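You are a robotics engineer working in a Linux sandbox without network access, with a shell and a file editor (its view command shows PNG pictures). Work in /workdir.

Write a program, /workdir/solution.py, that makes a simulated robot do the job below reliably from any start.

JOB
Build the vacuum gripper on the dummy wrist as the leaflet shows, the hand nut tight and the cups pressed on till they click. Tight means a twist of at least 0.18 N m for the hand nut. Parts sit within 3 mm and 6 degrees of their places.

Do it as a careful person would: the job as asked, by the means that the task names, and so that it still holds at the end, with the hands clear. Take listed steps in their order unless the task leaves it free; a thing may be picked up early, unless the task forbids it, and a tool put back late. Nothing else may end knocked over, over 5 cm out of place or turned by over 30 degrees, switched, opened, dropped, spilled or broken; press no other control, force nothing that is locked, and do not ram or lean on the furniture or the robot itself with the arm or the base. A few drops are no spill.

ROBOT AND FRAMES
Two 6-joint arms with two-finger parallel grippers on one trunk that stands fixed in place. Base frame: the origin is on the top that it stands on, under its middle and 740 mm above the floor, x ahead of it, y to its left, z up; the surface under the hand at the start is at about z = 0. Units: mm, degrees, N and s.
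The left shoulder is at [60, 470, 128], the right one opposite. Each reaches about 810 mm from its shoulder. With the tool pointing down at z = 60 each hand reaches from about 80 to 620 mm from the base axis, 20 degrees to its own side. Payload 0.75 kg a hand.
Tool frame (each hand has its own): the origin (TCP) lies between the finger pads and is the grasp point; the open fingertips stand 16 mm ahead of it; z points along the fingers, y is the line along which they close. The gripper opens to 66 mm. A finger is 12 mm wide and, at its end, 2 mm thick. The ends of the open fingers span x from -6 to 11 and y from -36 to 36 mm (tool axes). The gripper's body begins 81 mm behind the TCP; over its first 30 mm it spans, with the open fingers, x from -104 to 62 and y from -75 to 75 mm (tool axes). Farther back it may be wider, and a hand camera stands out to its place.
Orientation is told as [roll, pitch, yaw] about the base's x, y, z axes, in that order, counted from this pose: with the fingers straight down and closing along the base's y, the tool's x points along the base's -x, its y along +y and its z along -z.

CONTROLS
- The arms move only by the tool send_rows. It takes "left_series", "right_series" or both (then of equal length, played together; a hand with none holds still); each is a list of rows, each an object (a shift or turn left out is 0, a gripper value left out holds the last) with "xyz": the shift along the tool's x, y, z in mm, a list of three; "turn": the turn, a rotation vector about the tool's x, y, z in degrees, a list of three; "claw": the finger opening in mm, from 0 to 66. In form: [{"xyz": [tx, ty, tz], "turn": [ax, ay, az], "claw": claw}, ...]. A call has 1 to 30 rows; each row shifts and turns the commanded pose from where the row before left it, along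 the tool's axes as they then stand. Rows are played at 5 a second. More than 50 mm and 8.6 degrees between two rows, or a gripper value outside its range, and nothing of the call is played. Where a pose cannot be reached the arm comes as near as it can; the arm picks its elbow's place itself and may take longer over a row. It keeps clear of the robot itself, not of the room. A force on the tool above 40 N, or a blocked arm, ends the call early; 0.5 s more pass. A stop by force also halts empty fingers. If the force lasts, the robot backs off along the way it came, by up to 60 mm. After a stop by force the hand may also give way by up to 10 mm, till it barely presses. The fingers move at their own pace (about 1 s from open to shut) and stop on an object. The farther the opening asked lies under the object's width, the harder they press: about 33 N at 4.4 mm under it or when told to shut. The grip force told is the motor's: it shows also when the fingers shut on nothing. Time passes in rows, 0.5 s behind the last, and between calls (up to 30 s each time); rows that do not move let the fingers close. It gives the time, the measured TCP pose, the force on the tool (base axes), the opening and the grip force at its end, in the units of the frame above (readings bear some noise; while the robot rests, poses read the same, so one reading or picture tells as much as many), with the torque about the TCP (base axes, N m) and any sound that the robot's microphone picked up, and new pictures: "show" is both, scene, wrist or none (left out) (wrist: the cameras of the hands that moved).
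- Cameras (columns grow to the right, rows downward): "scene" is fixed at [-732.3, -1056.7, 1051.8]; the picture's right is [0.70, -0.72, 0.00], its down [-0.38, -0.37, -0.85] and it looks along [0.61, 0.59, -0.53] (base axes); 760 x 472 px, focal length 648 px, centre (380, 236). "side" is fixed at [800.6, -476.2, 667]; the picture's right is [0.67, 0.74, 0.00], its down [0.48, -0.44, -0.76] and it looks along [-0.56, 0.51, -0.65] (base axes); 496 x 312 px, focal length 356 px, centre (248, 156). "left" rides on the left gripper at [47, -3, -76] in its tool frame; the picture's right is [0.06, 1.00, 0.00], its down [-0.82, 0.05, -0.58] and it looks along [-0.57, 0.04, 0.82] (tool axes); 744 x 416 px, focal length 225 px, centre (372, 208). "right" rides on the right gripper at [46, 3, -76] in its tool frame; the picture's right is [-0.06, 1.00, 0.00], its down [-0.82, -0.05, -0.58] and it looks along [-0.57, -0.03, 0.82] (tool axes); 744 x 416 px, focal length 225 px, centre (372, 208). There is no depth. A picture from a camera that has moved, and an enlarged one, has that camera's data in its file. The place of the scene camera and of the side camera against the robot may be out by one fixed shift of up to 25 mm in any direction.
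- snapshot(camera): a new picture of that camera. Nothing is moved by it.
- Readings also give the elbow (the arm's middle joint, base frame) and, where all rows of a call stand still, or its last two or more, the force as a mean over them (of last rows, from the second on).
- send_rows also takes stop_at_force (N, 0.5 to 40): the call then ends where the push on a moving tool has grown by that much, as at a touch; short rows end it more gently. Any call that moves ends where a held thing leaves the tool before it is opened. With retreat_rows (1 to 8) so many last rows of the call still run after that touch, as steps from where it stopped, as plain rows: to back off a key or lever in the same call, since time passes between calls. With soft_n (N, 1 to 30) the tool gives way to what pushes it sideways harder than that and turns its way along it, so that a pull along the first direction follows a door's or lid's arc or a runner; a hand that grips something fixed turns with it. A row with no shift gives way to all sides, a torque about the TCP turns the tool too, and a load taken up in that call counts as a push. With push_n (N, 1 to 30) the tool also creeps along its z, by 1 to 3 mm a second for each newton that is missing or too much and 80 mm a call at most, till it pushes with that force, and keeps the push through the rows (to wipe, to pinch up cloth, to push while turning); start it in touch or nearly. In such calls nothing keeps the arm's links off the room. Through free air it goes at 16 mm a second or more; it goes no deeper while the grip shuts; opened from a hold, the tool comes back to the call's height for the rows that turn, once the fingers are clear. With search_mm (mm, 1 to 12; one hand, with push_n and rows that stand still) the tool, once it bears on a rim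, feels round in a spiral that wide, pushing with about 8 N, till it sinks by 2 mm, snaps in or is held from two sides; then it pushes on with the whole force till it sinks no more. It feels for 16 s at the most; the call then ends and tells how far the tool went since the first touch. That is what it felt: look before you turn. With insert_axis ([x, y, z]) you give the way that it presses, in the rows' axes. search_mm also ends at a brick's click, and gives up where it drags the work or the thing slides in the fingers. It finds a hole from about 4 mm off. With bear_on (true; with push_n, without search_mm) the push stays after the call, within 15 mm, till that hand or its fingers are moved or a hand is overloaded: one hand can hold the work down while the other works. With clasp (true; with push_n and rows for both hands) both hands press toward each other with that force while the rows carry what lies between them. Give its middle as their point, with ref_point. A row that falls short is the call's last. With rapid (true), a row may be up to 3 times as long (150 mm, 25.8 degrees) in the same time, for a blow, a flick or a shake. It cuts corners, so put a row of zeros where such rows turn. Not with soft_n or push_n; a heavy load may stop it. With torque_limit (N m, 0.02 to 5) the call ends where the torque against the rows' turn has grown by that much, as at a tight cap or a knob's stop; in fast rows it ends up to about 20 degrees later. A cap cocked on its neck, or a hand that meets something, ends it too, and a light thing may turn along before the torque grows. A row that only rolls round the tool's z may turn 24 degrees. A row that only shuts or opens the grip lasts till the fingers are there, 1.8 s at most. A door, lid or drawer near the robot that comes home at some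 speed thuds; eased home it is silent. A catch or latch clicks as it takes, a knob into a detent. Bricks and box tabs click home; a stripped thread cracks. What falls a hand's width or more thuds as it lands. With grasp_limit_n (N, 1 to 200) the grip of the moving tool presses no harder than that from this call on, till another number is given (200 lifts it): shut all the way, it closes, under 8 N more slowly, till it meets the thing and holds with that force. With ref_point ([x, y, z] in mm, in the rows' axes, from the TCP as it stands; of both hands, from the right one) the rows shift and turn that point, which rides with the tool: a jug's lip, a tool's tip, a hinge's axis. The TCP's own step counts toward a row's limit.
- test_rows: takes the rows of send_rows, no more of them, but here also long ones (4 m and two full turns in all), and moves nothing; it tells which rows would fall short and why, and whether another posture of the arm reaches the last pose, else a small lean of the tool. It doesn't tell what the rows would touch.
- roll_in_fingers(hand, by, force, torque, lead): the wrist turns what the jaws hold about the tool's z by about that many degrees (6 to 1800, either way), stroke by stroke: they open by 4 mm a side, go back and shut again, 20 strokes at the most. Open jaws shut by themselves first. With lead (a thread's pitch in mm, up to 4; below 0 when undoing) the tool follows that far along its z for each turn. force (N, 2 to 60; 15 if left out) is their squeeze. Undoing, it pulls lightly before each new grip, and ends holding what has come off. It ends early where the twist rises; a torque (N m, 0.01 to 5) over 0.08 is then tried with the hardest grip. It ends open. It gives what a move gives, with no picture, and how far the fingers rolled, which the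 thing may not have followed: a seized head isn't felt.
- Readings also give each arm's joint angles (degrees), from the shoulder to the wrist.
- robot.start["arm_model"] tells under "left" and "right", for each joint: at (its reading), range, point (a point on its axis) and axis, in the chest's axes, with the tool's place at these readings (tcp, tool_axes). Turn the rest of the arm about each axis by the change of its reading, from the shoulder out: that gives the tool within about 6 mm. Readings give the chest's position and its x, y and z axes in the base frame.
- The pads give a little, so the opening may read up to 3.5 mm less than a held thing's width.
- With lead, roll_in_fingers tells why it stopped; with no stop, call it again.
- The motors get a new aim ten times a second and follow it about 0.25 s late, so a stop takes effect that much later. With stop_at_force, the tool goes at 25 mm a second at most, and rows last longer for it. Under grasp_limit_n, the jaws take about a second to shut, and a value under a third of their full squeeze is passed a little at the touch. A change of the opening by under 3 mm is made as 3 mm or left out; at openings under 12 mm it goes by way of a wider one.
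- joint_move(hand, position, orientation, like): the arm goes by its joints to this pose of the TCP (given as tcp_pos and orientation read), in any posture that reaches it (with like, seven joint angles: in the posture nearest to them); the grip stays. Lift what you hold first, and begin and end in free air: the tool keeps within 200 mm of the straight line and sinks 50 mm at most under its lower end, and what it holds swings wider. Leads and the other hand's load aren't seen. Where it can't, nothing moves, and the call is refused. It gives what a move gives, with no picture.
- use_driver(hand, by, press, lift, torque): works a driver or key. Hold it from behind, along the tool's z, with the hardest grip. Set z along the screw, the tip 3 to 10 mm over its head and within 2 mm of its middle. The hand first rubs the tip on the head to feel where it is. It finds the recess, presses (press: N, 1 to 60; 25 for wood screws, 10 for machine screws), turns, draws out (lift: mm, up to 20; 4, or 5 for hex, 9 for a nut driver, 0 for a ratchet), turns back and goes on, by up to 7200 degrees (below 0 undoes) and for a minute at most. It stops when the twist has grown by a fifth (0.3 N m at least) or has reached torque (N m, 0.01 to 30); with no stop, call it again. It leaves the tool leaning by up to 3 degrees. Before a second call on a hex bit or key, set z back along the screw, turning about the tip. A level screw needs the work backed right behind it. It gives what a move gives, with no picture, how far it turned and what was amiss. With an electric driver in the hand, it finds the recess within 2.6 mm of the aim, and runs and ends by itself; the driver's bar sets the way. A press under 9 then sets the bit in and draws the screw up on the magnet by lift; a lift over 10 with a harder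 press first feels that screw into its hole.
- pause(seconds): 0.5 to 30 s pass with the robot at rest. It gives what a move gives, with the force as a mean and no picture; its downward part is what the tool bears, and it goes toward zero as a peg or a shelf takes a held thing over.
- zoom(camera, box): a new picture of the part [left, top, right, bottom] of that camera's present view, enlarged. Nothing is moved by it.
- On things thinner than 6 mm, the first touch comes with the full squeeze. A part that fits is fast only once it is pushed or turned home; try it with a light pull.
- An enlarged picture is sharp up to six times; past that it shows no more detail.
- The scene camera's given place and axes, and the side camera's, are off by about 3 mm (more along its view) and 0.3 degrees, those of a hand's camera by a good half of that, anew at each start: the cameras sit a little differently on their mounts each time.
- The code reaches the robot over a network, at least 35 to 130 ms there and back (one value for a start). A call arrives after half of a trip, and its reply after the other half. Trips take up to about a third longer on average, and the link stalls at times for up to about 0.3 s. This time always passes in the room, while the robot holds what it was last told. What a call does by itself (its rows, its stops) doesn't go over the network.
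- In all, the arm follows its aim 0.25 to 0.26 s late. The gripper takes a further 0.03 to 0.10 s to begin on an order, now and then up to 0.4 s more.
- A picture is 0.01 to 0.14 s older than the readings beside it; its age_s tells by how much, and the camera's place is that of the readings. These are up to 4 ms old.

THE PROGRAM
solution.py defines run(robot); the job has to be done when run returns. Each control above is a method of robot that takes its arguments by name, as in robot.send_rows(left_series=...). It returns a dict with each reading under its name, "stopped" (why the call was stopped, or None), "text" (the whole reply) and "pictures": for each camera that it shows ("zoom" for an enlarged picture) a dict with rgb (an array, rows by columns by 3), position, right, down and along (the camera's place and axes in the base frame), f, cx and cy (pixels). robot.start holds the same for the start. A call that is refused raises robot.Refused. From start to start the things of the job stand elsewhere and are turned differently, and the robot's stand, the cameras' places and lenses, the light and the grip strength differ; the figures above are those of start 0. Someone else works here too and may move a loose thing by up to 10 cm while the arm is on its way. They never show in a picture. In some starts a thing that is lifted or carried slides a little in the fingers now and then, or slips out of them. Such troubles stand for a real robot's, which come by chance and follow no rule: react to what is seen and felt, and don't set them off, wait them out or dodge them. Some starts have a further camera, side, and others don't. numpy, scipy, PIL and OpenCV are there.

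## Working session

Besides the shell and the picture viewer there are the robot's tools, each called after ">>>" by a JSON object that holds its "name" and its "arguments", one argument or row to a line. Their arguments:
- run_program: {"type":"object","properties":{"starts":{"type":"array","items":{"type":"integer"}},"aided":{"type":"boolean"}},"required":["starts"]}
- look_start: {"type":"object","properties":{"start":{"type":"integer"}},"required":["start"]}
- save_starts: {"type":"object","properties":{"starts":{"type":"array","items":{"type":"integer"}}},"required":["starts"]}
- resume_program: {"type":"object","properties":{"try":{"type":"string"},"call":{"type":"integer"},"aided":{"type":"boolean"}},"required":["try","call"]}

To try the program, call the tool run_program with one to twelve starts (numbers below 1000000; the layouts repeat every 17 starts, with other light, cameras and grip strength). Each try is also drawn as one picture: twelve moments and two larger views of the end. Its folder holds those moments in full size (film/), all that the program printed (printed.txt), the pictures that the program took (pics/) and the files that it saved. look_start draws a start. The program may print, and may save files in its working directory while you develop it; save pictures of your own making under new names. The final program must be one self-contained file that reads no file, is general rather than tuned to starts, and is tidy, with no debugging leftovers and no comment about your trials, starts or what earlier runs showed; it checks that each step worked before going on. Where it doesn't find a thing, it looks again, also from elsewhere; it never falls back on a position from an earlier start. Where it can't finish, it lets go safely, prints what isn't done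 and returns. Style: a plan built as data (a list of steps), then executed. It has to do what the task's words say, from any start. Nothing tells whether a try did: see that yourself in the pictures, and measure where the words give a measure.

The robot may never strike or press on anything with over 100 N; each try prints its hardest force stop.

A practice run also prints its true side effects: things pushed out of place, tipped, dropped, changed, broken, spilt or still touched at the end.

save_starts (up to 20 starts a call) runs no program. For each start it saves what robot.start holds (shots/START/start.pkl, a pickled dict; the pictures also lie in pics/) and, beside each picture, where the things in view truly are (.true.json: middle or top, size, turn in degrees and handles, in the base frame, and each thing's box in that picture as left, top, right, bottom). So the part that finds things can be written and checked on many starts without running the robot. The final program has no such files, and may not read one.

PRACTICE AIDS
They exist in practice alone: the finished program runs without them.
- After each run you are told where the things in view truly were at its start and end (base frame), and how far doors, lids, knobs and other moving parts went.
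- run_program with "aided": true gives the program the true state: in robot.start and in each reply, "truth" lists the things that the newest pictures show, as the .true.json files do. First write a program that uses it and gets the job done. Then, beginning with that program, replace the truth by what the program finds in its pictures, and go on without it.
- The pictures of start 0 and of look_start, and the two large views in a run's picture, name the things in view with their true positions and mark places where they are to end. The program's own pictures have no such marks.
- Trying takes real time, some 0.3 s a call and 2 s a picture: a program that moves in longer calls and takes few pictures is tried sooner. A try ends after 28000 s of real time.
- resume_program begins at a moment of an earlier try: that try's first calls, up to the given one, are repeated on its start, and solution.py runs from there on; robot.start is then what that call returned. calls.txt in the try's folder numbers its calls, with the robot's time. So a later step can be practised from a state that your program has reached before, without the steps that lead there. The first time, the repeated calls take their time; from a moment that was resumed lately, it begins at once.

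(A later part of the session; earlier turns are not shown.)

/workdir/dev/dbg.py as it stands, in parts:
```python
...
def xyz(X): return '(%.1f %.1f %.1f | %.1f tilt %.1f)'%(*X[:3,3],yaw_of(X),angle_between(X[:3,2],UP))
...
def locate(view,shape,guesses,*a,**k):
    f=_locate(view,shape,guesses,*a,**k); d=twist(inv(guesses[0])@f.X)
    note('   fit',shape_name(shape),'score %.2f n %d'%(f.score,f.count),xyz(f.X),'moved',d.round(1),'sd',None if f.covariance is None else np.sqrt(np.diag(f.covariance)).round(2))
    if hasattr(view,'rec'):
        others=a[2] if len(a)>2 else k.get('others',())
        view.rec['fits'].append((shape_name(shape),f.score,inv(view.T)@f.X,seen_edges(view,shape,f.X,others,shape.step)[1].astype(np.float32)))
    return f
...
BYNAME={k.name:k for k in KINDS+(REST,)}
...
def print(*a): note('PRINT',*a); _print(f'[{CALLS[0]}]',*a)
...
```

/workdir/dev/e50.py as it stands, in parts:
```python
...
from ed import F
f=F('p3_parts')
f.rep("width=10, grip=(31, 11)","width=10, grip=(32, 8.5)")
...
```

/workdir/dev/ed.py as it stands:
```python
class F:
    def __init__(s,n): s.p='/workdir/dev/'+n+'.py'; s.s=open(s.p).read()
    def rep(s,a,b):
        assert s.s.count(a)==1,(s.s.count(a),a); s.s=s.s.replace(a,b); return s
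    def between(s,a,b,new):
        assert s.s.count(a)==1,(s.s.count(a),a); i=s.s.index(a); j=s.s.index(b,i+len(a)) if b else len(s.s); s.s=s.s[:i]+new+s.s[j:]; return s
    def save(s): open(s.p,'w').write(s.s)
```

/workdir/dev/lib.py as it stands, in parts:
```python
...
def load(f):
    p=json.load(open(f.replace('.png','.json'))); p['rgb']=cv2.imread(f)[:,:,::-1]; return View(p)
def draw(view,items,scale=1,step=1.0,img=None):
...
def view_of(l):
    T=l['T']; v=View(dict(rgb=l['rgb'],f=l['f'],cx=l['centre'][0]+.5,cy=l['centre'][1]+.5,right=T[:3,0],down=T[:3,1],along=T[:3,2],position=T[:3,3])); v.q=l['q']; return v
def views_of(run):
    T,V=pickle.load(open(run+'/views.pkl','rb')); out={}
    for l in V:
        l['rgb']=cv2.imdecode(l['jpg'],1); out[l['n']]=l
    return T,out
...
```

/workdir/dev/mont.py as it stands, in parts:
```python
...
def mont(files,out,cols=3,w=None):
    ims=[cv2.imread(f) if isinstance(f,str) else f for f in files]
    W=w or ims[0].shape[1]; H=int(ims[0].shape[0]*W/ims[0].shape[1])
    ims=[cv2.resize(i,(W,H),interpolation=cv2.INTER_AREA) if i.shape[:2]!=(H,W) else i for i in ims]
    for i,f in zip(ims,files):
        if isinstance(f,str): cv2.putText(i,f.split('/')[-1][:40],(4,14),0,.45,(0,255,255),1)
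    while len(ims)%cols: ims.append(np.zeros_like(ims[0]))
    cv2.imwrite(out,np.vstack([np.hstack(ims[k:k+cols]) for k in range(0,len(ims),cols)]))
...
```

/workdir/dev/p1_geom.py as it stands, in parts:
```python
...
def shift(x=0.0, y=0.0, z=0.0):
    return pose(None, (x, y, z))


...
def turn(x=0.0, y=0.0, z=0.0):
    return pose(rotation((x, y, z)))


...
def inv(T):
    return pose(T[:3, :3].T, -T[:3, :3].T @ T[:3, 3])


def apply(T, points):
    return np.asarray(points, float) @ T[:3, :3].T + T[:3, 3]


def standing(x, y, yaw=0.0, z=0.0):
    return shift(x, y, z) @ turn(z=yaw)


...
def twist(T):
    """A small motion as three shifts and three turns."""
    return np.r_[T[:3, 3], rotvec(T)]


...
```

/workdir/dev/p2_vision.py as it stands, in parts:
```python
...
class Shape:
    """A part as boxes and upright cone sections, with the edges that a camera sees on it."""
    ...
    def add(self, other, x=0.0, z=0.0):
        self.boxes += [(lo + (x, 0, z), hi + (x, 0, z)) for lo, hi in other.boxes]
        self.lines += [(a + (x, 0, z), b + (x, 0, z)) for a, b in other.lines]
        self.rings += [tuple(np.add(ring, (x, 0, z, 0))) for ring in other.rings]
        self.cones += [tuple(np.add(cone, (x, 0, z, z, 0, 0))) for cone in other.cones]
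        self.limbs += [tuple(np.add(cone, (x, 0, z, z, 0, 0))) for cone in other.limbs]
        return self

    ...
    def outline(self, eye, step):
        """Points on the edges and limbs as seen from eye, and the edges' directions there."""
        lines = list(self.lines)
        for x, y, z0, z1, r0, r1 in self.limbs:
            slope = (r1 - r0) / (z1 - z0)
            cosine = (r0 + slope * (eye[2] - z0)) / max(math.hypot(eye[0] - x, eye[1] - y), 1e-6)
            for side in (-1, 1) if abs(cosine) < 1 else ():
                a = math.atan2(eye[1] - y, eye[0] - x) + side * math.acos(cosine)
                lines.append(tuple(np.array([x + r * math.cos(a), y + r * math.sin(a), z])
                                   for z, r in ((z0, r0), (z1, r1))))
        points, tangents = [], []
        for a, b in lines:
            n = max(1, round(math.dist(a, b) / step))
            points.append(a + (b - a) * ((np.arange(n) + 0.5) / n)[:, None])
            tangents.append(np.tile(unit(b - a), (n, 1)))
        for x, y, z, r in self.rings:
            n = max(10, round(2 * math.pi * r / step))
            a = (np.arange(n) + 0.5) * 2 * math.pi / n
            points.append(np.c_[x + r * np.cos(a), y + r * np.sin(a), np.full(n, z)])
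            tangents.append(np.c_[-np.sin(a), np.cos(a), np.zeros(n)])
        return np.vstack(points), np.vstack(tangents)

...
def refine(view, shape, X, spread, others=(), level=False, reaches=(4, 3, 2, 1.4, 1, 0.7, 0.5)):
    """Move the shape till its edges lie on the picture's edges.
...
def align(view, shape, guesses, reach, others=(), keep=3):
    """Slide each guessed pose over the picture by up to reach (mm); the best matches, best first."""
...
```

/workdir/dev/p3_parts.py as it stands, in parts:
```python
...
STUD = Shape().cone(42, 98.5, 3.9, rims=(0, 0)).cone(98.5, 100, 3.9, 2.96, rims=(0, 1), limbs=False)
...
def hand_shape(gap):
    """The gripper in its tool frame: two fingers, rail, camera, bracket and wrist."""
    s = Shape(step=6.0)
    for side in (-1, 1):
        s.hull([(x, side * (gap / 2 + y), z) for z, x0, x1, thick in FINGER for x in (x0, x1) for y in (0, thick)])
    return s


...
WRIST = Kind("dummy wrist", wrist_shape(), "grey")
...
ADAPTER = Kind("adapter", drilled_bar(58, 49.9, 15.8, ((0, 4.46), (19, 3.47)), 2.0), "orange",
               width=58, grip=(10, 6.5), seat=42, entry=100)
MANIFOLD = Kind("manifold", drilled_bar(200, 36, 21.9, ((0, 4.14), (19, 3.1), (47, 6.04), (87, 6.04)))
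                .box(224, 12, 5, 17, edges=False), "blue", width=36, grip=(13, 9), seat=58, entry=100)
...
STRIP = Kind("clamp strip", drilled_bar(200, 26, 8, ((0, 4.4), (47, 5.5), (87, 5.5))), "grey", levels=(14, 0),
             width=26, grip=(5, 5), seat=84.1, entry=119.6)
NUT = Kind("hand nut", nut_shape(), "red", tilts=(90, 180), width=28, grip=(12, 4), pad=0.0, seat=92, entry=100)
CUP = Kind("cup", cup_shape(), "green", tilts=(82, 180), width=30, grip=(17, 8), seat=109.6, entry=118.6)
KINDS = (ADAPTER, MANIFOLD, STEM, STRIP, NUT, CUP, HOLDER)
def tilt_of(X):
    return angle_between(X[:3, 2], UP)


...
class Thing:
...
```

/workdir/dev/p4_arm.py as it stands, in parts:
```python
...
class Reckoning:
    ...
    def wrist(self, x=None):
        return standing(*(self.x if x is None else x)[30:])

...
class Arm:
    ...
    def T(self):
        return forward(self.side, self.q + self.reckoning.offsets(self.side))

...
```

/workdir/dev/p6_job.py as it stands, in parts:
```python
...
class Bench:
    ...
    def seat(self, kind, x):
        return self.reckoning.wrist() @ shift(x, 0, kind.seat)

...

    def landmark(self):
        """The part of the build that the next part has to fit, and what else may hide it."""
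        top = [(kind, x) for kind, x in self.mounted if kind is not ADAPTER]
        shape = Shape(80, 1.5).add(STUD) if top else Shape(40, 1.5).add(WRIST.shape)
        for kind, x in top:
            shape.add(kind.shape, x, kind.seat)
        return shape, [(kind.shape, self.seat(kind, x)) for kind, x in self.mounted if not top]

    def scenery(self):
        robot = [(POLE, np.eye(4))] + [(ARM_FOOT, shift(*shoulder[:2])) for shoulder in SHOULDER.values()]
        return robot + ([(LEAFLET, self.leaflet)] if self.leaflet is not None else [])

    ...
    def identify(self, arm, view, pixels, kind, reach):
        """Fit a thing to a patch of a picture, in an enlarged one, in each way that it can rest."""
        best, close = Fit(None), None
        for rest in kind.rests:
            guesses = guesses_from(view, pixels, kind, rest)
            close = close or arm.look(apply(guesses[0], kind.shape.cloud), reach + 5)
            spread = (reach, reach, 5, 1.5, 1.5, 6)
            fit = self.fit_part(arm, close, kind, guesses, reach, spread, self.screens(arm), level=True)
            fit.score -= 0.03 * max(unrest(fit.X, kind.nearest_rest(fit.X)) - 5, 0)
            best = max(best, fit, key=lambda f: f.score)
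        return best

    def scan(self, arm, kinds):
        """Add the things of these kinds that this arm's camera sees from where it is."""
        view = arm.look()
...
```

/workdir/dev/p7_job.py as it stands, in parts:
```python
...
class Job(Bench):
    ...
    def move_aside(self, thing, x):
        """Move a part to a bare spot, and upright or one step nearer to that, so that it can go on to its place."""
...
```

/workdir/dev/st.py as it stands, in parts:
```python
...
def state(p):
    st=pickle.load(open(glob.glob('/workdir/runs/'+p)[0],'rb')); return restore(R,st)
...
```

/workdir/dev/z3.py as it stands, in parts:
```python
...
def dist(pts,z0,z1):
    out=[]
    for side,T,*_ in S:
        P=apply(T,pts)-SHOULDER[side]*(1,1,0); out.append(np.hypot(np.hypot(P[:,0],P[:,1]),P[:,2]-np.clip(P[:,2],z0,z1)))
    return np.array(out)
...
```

View /workdir/pics/a.png

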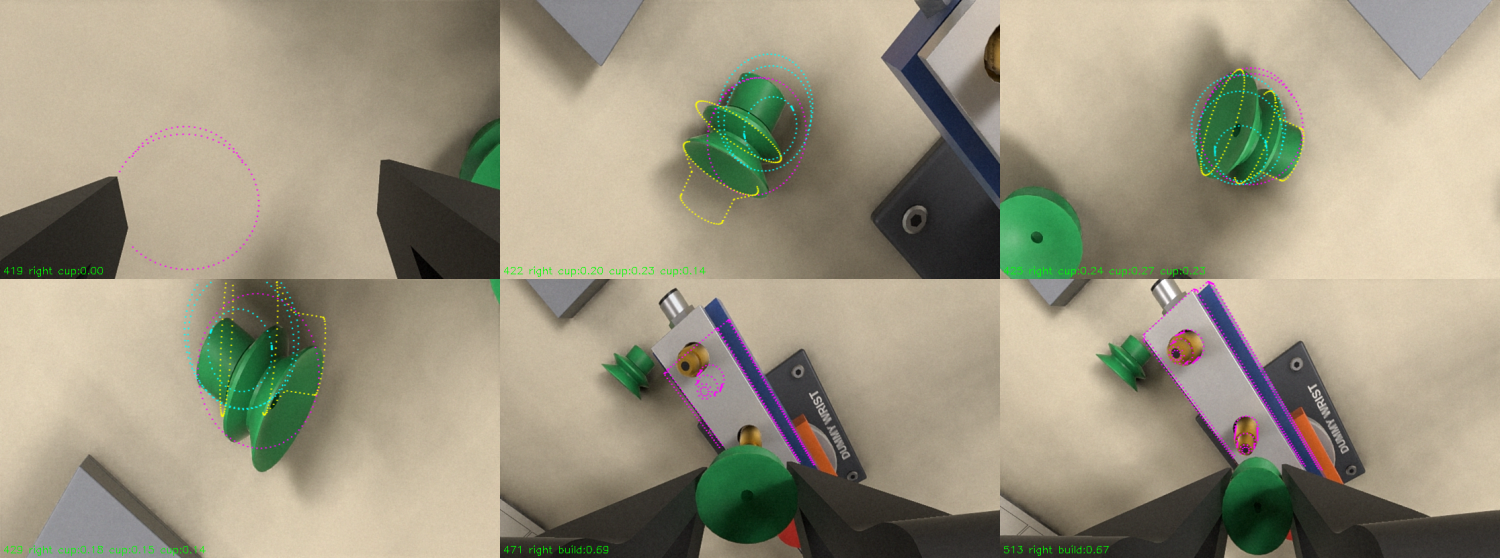

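```bash
cd /workdir; cat > dev/z4.py <<'E'
from dev.st import *
run='039_start239'; T,V=views_of('runs/'+run)
for n in (422,425,429):
    l=V[n]; v=view_of(l); X0=v.T@l['fits'][0][2]; hand=(hand_shape(round(l['gap'])),l['tool'])
    for tilt in (55,60,66,72):
        R=turn(y=tilt)@shift(z=-12); R=shift(z=-apply(R,CUP.shape.cloud)[:,2].min())@R
        f=locate(v,CUP.shape,[standing(*X0[:2,3],y)@R for y in range(0,360,15)],20,(20,20,5,4,4,6),[hand],level=True)
        print(n,tilt,round(f.score,2),xyz(f.X),R[2,3].round(1))
job=state(run+'/state_cup-47.pkl'); shape,others=job.landmark(); X=job.reckoning.wrist()
l=V[471]; v=view_of(l); hand=(hand_shape(round(l['gap'])),l['tool']); l0=V[470]; cup=view_of(l0).T@l0['fits'][4][2]
others=[hand,(CUP.shape,cup)]
for G in align(v,shape,[X],6,others)+[X]+[X@shift(a) for a in (-12,-6,6,12)]:
    f=refine(v,shape,G,(4,4,3,1,1,1),others); print(xyz(G),round(f.score,2),f.count,xyz(f.X))
mont([draw(v,[(shape,inv(v.T)@refine(v,shape,X,(4,4,3,1,1,1),others).X)],2)],'pics/a.png',1,1400)
E
dev/py dev/z4.py
```

```text
422 55 0.78 (357.1 -128.7 4.4 | 12.4 tilt 65.3) 6.4
422 60 0.78 (357.1 -128.7 4.3 | 11.8 tilt 65.4) 6.8
422 66 0.84 (356.9 -129.3 7.3 | 3.6 tilt 67.0) 7.1
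422 72 0.82 (356.9 -129.3 7.4 | 10.7 tilt 67.1) 8.8
425 55 0.82 (356.2 -128.4 5.4 | 15.7 tilt 65.1) 6.4
425 60 0.82 (356.4 -128.7 6.6 | 5.7 tilt 66.6) 6.8
425 66 0.81 (356.4 -128.7 6.7 | 7.6 tilt 66.6) 7.1
425 72 0.81 (356.4 -128.7 6.7 | 9.9 tilt 66.7) 8.8
429 55 0.7 (356.1 -129.2 5.5 | 12.3 tilt 65.2) 6.4
429 60 0.7 (356.1 -129.2 5.2 | 10.8 tilt 65.3) 6.8
429 66 0.78 (355.9 -128.8 7.6 | 2.8 tilt 66.9) 7.1
429 72 0.78 (355.9 -128.8 7.6 | 9.1 tilt 66.9) 8.8
(314.2 -17.9 0.7 | 90.1 tilt 0.8) 0.67 443 (314.4 -19.1 0.9 | 90.7 tilt 1.3)
(314.3 -25.6 -1.9 | 89.8 tilt 1.7) 0.65 448 (314.4 -21.4 -1.2 | 90.6 tilt 1.9)
(310.5 -18.8 0.0 | 90.5 tilt 0.0) 0.7 446 (311.8 -18.4 1.2 | 90.8 tilt 0.0)
(310.6 -30.8 0.0 | 90.5 tilt 0.0) 0.46 506 (311.9 -29.6 1.2 | 90.8 tilt 0.1)
(310.5 -24.8 0.0 | 90.5 tilt 0.0) 0.51 495 (311.9 -26.6 1.3 | 90.7 tilt 0.2)
(310.4 -12.8 0.0 | 90.5 tilt 0.0) 0.52 404 (311.6 -10.7 -1.9 | 90.8 tilt 0.4)
(310.4 -6.8 0.0 | 90.5 tilt 0.0) 0.55 382 (311.5 -6.4 -1.3 | 90.8 tilt 0.9)
```

View /workdir/pics/a.png

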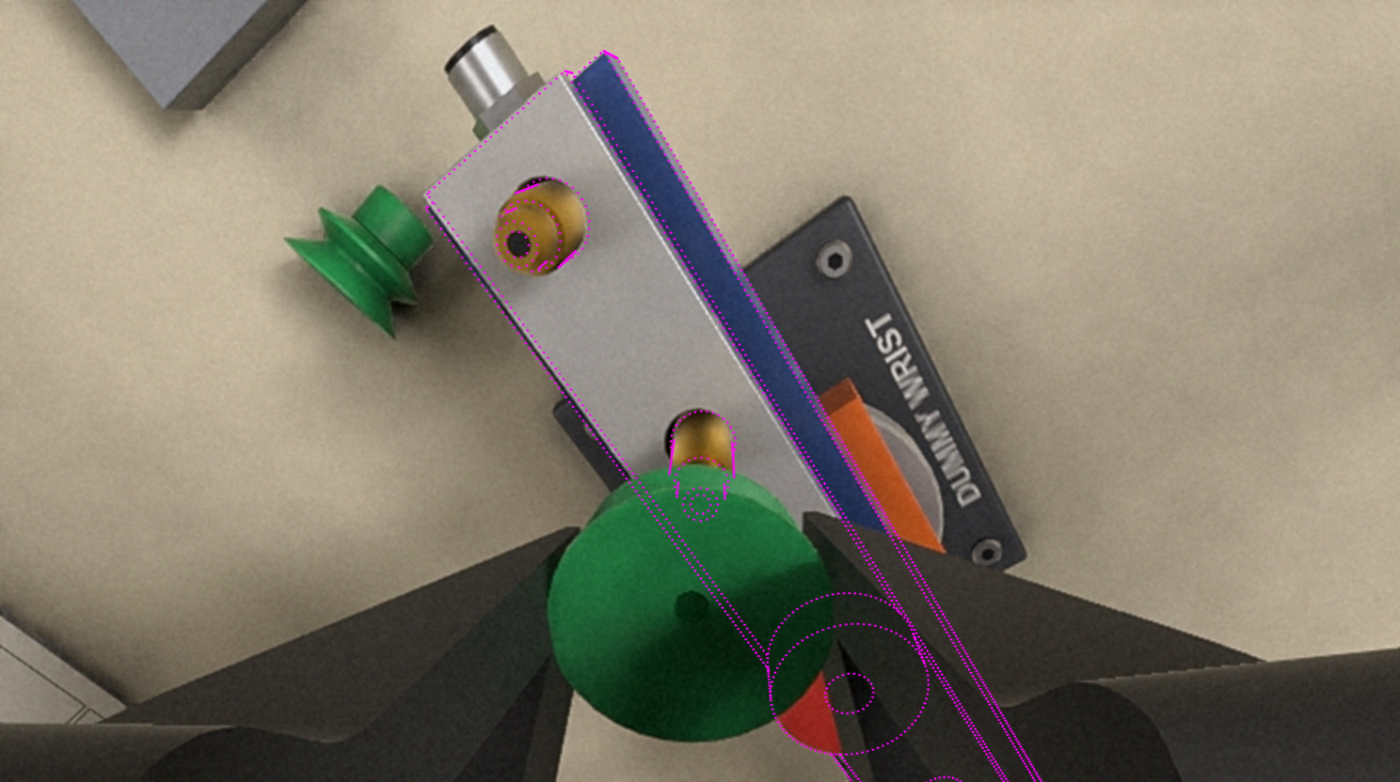

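```bash
cd /workdir; for r in runs/03[359]*; do awk -v r=$(basename $r) '/STATE/{st=$3} /fit build/{line=$0; getline nx; if (st!="find_the_dummy_wrist") {s=line; sub(/.*score /,"",s); sc=s+0; m=line; sub(/.*moved \[/,"",m); sub(/\].*/,"",m); split(m,a," "); d=sqrt(a[1]^2+a[2]^2); if (d>5||sc<0.7) {c=nx; sub(/ dq.*/,"",c); sub(/ sd.*/,"",line); print r,st,line,c}}}' $r/log.txt; done | sed 's/  */ /g' | cut -c1-220; cat runs/03[359]*/log.txt | grep -c "fit build"; W=190 dev/lg 039_start238 'STATE tighten' 70 | grep -v "roll q6" | head -30
```

```text
033_start211 cup-87 [496] fit build score 0.69 n 286 (263.9 -69.1 3.6 | 90.1 tilt 1.5) moved [ 2.6 0.6 3.6 0.3 -1.5 0.3] [496] obs right ok chi 5.9 tool moved [-0.1 -0.4 -1.1]
033_start213 hand_nut [327] fit build score 0.68 n 126 (259.3 37.4 0.0 | 91.4 tilt 2.4) moved [ 3.9 -3.5 0. -2.2 -0.9 0.1] [327] obs left ok chi 15.5 tool moved [-0.5 -1.2 0.2]
033_start213 tighten_the_hand_nut [441] fit build score 0.69 n 768 (255.8 30.5 0.4 | 91.4 tilt 0.8) moved [-3.3 -0.2 0.4 -0.5 0.6 0.1] [441] obs left ok chi 7.0 tool moved [ 0.7 1.5 -0.1]
033_start218 cup+87 [404] fit build score 0.75 n 453 (197.0 -112.4 0.5 | 90.8 tilt 2.8) moved [ 5.3 3.6 0.5 2.7 -0.4 0.2] [404] obs right ok chi 50.2 tool moved [-0.2 -2.4 -1.9]
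035_start234 cup+87 [393] fit build score 0.68 n 533 (302.6 -67.9 -0.1 | 90.3 tilt 0.2) moved [ 1.3 0.1 -0.1 0.1 -0.2 0.1] [393] obs right ok chi 0.3 tool moved [ 0.1 -0.6 -0.2]
035_start237 cup+87 [375] fit build score 0.64 n 339 (256.4 31.7 -0.1 | 90.0 tilt 0.9) moved [ 2.6 0.4 -0.1 0.5 -0.7 0. ] [375] obs left ok chi 4.3 tool moved [-0.1 -0.9 -0.6]
039_start238 tighten_the_hand_nut [423] fit build score 0.68 n 826 (298.8 27.4 -1.5 | 89.4 tilt 1.1) moved [-2. 1.8 -1.5 1. 0.5 0.1] [423] obs left ok chi 9.6 tool moved [0.5 0.9 1.6]
039_start238 cup+87 [461] fit build score 0.69 n 289 (301.5 29.3 -0.5 | 89.3 tilt 0.3) moved [-0.1 -0.8 -0.5 0. -0.3 -0. ] [461] obs left ok chi 0.8 tool moved [-0.5 0.4 -0.2]
039_start239 cup+87 [398] fit build score 0.68 n 291 (310.4 -18.9 1.2 | 90.4 tilt 0.1) moved [-0.3 0.3 1.2 -0.1 -0.1 -0. ] [398] obs left ok chi 0.4 tool moved [ 0.2 0.3 -1. ]
039_start239 cup-47 [471] fit build score 0.69 n 384 (315.1 -10.4 2.5 | 90.7 tilt 2.4) moved [ 8.3 -4.7 2.5 -2.2 0.9 0.2] [471] obs right ok chi 41.4 tool moved [-1. -6.6 -2.9]
039_start239 cup-47 [513] fit build score 0.67 n 537 (311.1 -26.9 -2.3 | 90.6 tilt 2.3) moved [-8.5 -0.6 -2.3 0.2 2.3 0. ] [513] obs right ok chi 8.4 tool moved [-0.7 3.5 0.3]
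039_start245 tighten_the_hand_nut [420] fit build score 0.65 n 794 (264.8 -69.5 -0.0 | 89.4 tilt 1.4) moved [ 2.6 -0.5 -0. 0. -1.4 -0.4] [420] obs right ok chi 4.6 tool moved [-0.6 -0.1 -0. ]
039_start245 cup+87 [433] fit build score 0.69 n 480 (268.0 -75.5 2.4 | 89.8 tilt 2.7) moved [-3.2 -3.8 2.4 -2.7 -0.1 -0.1] [433] obs right ok chi 35.9 tool moved [-0.5 1.1 -0.3]
039_start246 cup+87 [437] fit build score 0.68 n 301 (303.6 -16.5 -0.2 | 90.3 tilt 0.4) moved [ 0.9 0.6 -0.2 0.4 -0.1 -0.1] [437] obs left ok chi 1.1 tool moved [-0. -0.6 0.2]
039_start248 stem+87 [170] fit build score 0.86 n 182 (254.1 -20.0 -0.9 | 90.2 tilt 1.0) moved [ 4.5 2.6 -0.9 0.5 -0.9 0.4] [170] obs left ok chi 4.6 tool moved [ 1.4 -2.7 0.1]
039_start248 cup-87 [525] fit build score 0.69 n 258 (256.6 -23.3 0.7 | 90.4 tilt 0.5) moved [ 0.4 0.5 0.7 0.5 -0.1 0.3] [525] obs right ok chi 1.3 tool moved [-0.1 -0.2 -0.5]
703
[376] STATE tighten_the_hand_nut
[380] fit hand nut score 0.88 n 148 (300.2 29.5 97.9 | 89.4 tilt 1.1) moved [ 0.2 0.5 5.9 -0.4 -1. 0.1]
[388] {'torque_limit': 0.12} t 600.7 
[393] {'torque_limit': 0.12} t 611.7 
[398] {'torque_limit': 0.12} t 622.7 
[403] {'torque_limit': 0.12} t 634.8 
[409] {'torque_limit': 0.12} t 646.7 stopped in row 18 (left hand): the torque grew by the amount asked [cmd=meas]
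[423] fit build score 0.68 n 826 (298.8 27.4 -1.5 | 89.4 tilt 1.1) moved [-2. 1.8 -1.5 1. 0.5 0.1]
[424] fit hand nut score 0.89 n 147 (300.8 29.2 95.2 | 89.3 tilt 0.4) moved [ 0. 0.1 3.2 -0. -0.4 -0. ]
[424] PRINT tighten the hand nut: the hand nut is not down on the strip
[429] fit hand nut score 0.90 n 147 (301.1 30.8 95.0 | 89.3 tilt 1.4) moved [ 1.6 -0.2 3. -0.7 -1.2 0. ]
[438] {'torque_limit': 0.12} t 684.6 the torque grew by the amount asked [cmd=meas]
[448] fit build score 0.79 n 637 (302.1 32.1 2.7 | 89.2 tilt 0.7) moved [ 2.9 -1.2 2.7 -0.4 -0.6 -0.1]
[449] fit hand nut score 0.88 n 147 (300.7 29.3 93.0 | 89.3 tilt 1.1) moved [ 0. 0.2 1. -0.6 -1. 0.1]
[449] STATE cup+87
[449] TAKE cup left slant 0 0 cost 0.1 room 13.8 (428.1 70.7 -0.8 | -0.1 tilt 0.4) q [-47. 45. 59. 0. 76. -2.] [-56. 16. 87. 0. 77. 5.]
[453] fit cup score 0.87 n 100 (427.8 68.6 -0.2 | -0.1 tilt 0.5) moved [-0.4 -2. 0.6 -0.7 -0.4 0. ]
[456] settled in 0 off [-1.24 1.08 -2.65 0.24 0.21 0.21] F [-6.5 5.2 -0.2] gap 42.3
[458] gap 18.0
[460] fit cup score 0.41 n 48 (302.2 115.9 138.2 | -60.4 tilt 1.0) moved [ 0. 1.7 0.3 0.7 -0.8 0.5]
[460] fit cup score 0.46 n 50 (301.8 115.7 138.2 | -60.4 tilt 1.2) moved [-0. 1.3 0.3 1.1 -0.5 0.5]
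[460] fit cup score 0.52 n 52 (300.3 113.6 137.2 | -61.5 tilt 3.1) moved [ 1.1 -1.1 -0.6 -2.4 -2. -0.7]
[460] fit cup score 0.60 n 58 (301.9 115.5 137.9 | -59.9 tilt 2.0) moved [ 0.2 1.2 0. 1.8 -0.8 1. ]
[460] fit cup score 0.73 n 64 (301.2 114.2 137.3 | -60.6 tilt 2.2) moved [ 1. -0. -0.5 -0.7 -2.1 0.3]
[460] fit cup score 0.82 n 70 (300.9 115.0 138.6 | -59.8 tilt 2.0) moved [ 0.2 0.2 0.8 -0. -2. 1.1]
[460] fit cup score 0.65 n 68 (301.8 113.1 138.9 | -60.2 tilt 10.2) moved [ 2.3 -0. 1.1 0.1 -10.3 0.7]
[460] fit cup score 0.50 n 92 (299.4 117.5 142.6 | -60.7 tilt 2.8) moved [-2.8 0.1 4.7 1.1 -2.6 0.2]
[461] fit build score 0.69 n 289 (301.5 29.3 -0.5 | 89.3 tilt 0.3) moved [-0.1 -0.8 -0.5 0. -0.3 -0. ]
[465] settled in 0 off [-0.36 -0.45 13.48 0.12 0.39 -0.04] F [0.6 0.3 1.8] gap 25.8
[470] lowered 10(-0.5,-0.0) 7(-0.6,0.2) 3(-0.3,0.4) 1(-0.3,0.1) 1(-0.1,-0.0) F [-2.3 2.4 16.3] tilt 0.2
```

```bash
cd /workdir; cat > dev/z5.py <<'E'
from dev.st import *
import collections
def variant(job,name):
    top=[(k,x) for k,x in job.mounted if k is not ADAPTER]
    skip={'all':(),'nostrip':(STRIP,),'noman':(MANIFOLD,)}[name.split('+')[0]]
    s=Shape(80,1.5).add(STUD); others=[]
    for k,x in top:
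        if k in skip: others.append((k.shape,job.seat(k,x)))
        else: s.add(k.shape,x,k.seat)
    if '+' in name:
        s.step=1.0; out=s.outline; lines=s.lines
        def outline(eye,step):
            s.lines=[]; a=out(eye,step); s.lines=lines
            t=Shape(); t.lines=lines; b=t.outline(eye,3*step)
            return np.vstack([a[0],b[0]]),np.vstack([a[1],b[1]])
        s.outline=outline
    return s,others
res=collections.defaultdict(list)
for run in sorted(glob.glob('runs/039*'))[int(sys.argv[1])::2]:
    T,V=views_of(run)
    for step in ('hand_nut','tighten_the_hand_nut','cup+87','cup+47','cup-47','cup-87'):
        job=state(run[5:]+f'/state_{step}.pkl'); n0=CALLS[0]
        ns=[n for n in V if n>n0 and any(f[0]=='build' for f in V[n]['fits'])]
        if not ns: continue
        n=ns[0]; l=V[n]; v=view_of(l); others=[(hand_shape(round(l['gap'])),l['tool'])]
        if 'tighten' not in step:
            l0=V[max(m for m in V if m<n)]; f=max(l0['fits'],key=lambda f:f[1]); others.append((BYNAME[f[0]].shape,l0['T']@f[2]))
        X=job.reckoning.wrist(); sp=np.array([4,4,3,1,1,1.])
        for name in ('all','nostrip','noman','all+','nostrip+','noman+'):
            s,o=variant(job,name)
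            a=locate(v,s,[X],6,sp,others+o); b=refine(v,s,X,sp,others+o)
            mid=shift(z=100); dev=lambda f: twist(inv(X@mid)@f.X@mid)
            c=max((a,b),key=lambda f:f.score-0.02*np.linalg.norm(dev(f)/sp))
            res[name,'loc'].append(np.r_[a.score,dev(a)]); res[name,'pri'].append(np.r_[c.score,dev(c)])
pickle.dump(res,open(f'/tmp/z5_{sys.argv[1]}.pkl','wb'))
E
time (dev/py dev/z5.py 0 & dev/py dev/z5.py 1; wait); cat > dev/z6.py <<'E'
from dev.st import *
A,B=[pickle.load(open(f'/tmp/z5_{k}.pkl','rb')) for k in (0,1)]
for k in A:
    R=np.array(A[k]+B[k]); print(k,len(R),'score',np.percentile(R[:,0],[0,10,50]),'rms',np.sqrt((R[:,1:]**2).mean(0)),'max',np.abs(R[:,1:]).max(0).round(1))
E
dev/py dev/z6.py
```

```text
('all', 'loc') 71 score [0.64 0.69 0.81] rms [0.86 0.77 1.56 0.8  0.68 0.25] max [4.1 2.2 3.9 3.8 1.6 0.8]
('all', 'pri') 71 score [0.65 0.71 0.81] rms [0.71 0.76 1.42 0.7  0.54 0.26] max [2.5 2.4 3.9 2.5 1.6 0.8]
('nostrip', 'loc') 71 score [0.68 0.8  0.89] rms [0.72 0.75 1.32 0.5  0.38 0.23] max [2.5 2.1 4.5 2.  1.3 0.7]
('nostrip', 'pri') 71 score [0.69 0.81 0.9 ] rms [0.72 0.76 1.33 0.51 0.35 0.23] max [2.5 2.3 4.5 2.  1.3 0.7]
('noman', 'loc') 71 score [0.61 0.83 0.89] rms [0.77 0.88 1.44 0.91 0.53 0.35] max [2.4 3.2 4.9 2.6 1.6 1. ]
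('noman', 'pri') 71 score [0.61 0.83 0.89] rms [0.74 0.89 1.42 0.87 0.48 0.34] max [2.4 3.4 4.4 2.3 1.4 0.9]
('all+', 'loc') 71 score [0.61 0.72 0.82] rms [0.71 0.76 1.54 0.52 0.63 0.29] max [2.5 2.1 5.5 1.4 2.1 0.7]
('all+', 'pri') 71 score [0.61 0.73 0.83] rms [0.77 0.76 1.22 0.48 0.46 0.27] max [2.8 2.1 4.6 1.4 1.6 0.7]
('nostrip+', 'loc') 71 score [0.64 0.77 0.88] rms [0.74 0.77 1.15 0.4  0.35 0.24] max [2.4 2.1 3.6 1.  0.8 0.7]
('nostrip+', 'pri') 71 score [0.64 0.77 0.88] rms [0.73 0.76 1.13 0.39 0.33 0.27] max [2.4 2.1 3.4 1.  0.8 1.1]
('noman+', 'loc') 71 score [0.62 0.81 0.87] rms [0.74 0.89 1.43 0.79 0.6  0.35] max [2.4 3.7 5.1 1.8 1.7 1. ]
('noman+', 'pri') 71 score [0.63 0.81 0.87] rms [0.74 0.87 1.29 0.73 0.47 0.35] max [2.4 3.5 4.2 1.8 1.4 1. ]
real	1m49.236s
user	3m29.796s
sys	0m0.861s
```

```bash
cd /workdir; cat > dev/e53.py <<'E'
import sys; sys.path.insert(0,'/workdir/dev')
from ed import F
f=F('p2_vision')
f.rep("n = max(1, round(math.dist(a, b) / step))","n = min(max(1, round(math.dist(a, b) / step)), 70)")
f.save()
f=F('p3_parts')
f.rep("tilts=(90, 180)","tilts=(90, 45, 180)").rep("tilts=(82, 180)","tilts=(82, 66.5, 180)")
f.save()
f=F('p6_job')
f.between("    def landmark(self):","    def scenery",'''    def landmark(self):
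        """What the next part has to fit, and what else may hide it: the strip has too much play to go by."""
        top = [(kind, x) for kind, x in self.mounted if kind not in (ADAPTER, STRIP)]
        shape = Shape(80, 1.0).add(STUD) if top else Shape(40, 1.5).add(WRIST.shape)
        for kind, x in top:
            shape.add(kind.shape, x, kind.seat)
        return shape, [(kind.shape, self.seat(kind, x)) for kind, x in self.mounted if (kind, x) not in top]

''')
f.rep('''            best = max(best, fit, key=lambda f: f.score)
        return best
''','''            best = max(best, fit, key=lambda f: f.score)
            if best.score > 0.8:
                break
        return best
''')
f.save()
E
python3 dev/e53.py; cat > dev/z7.py <<'E'
from dev.st import *
import time
job=state('039_start239/state_cup-87.pkl'); print([(t.kind.name,xyz(t.X)) for t in job.things])
def take(m): print('take',m.arm.side,'slant %.0f %.0f cost %.1f room %.1f'%(180-tilt_of(m.pick),180-tilt_of(m.place),m.cost,m.room),end=' '); m.arm.held=m.thing
def set_down(arm,X,place): print('->',xyz(X),end=' ')
job.take,job.set_down=take,set_down
for yaw in range(8,360,45):
    th=Thing(CUP,standing(367.5,-127.5,yaw)@CUP.rests[2]); job.things.append(th); t=time.time()
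    print(yaw,xyz(th.X),job.move_aside(th,-87.),'%.0fs'%(time.time()-t)); job.things.remove(th)
E
dev/py dev/z7.py
```

```text
[('strip rest', '(261.7 254.1 0.4 | 87.1 tilt 0.3)'), ('stem holder', '(362.4 -255.0 -1.7 | 90.1 tilt 1.3)')]
take right slant 28 38 cost 3.2 room 16.2 -> (180.0 -100.0 0.0 | 8.0 tilt 0.0) 8 (356.6 -129.0 7.2 | 8.0 tilt 66.5) True 8s
53 (360.9 -136.3 7.2 | 53.0 tilt 66.5) False 3s
take right slant 18 2 cost 10.9 room 1.9 -> (200.0 -108.1 11.5 | -90.0 tilt 82.0) 98 (369.0 -138.4 7.2 | 98.0 tilt 66.5) True 27s
take right slant 18 2 cost 5.5 room 6.9 -> (180.0 -91.9 11.5 | 90.0 tilt 82.0) 143 (376.3 -134.1 7.2 | 143.0 tilt 66.5) True 26s
take right slant 18 2 cost 4.1 room 8.7 -> (420.0 -88.1 11.5 | -90.0 tilt 82.0) 188 (378.4 -126.0 7.2 | -172.0 tilt 66.5) True 33s
233 (374.1 -118.7 7.2 | -127.0 tilt 66.5) False 3s
take right slant 33 33 cost 4.3 room 12.4 -> (200.0 -160.0 0.0 | -82.0 tilt 0.0) 278 (366.0 -116.6 7.2 | -82.0 tilt 66.5) True 7s
take right slant 23 43 cost 6.7 room 8.2 -> (420.0 -100.0 0.0 | -37.0 tilt 0.0) 323 (358.7 -120.9 7.2 | -37.0 tilt 66.5) True 9s
```

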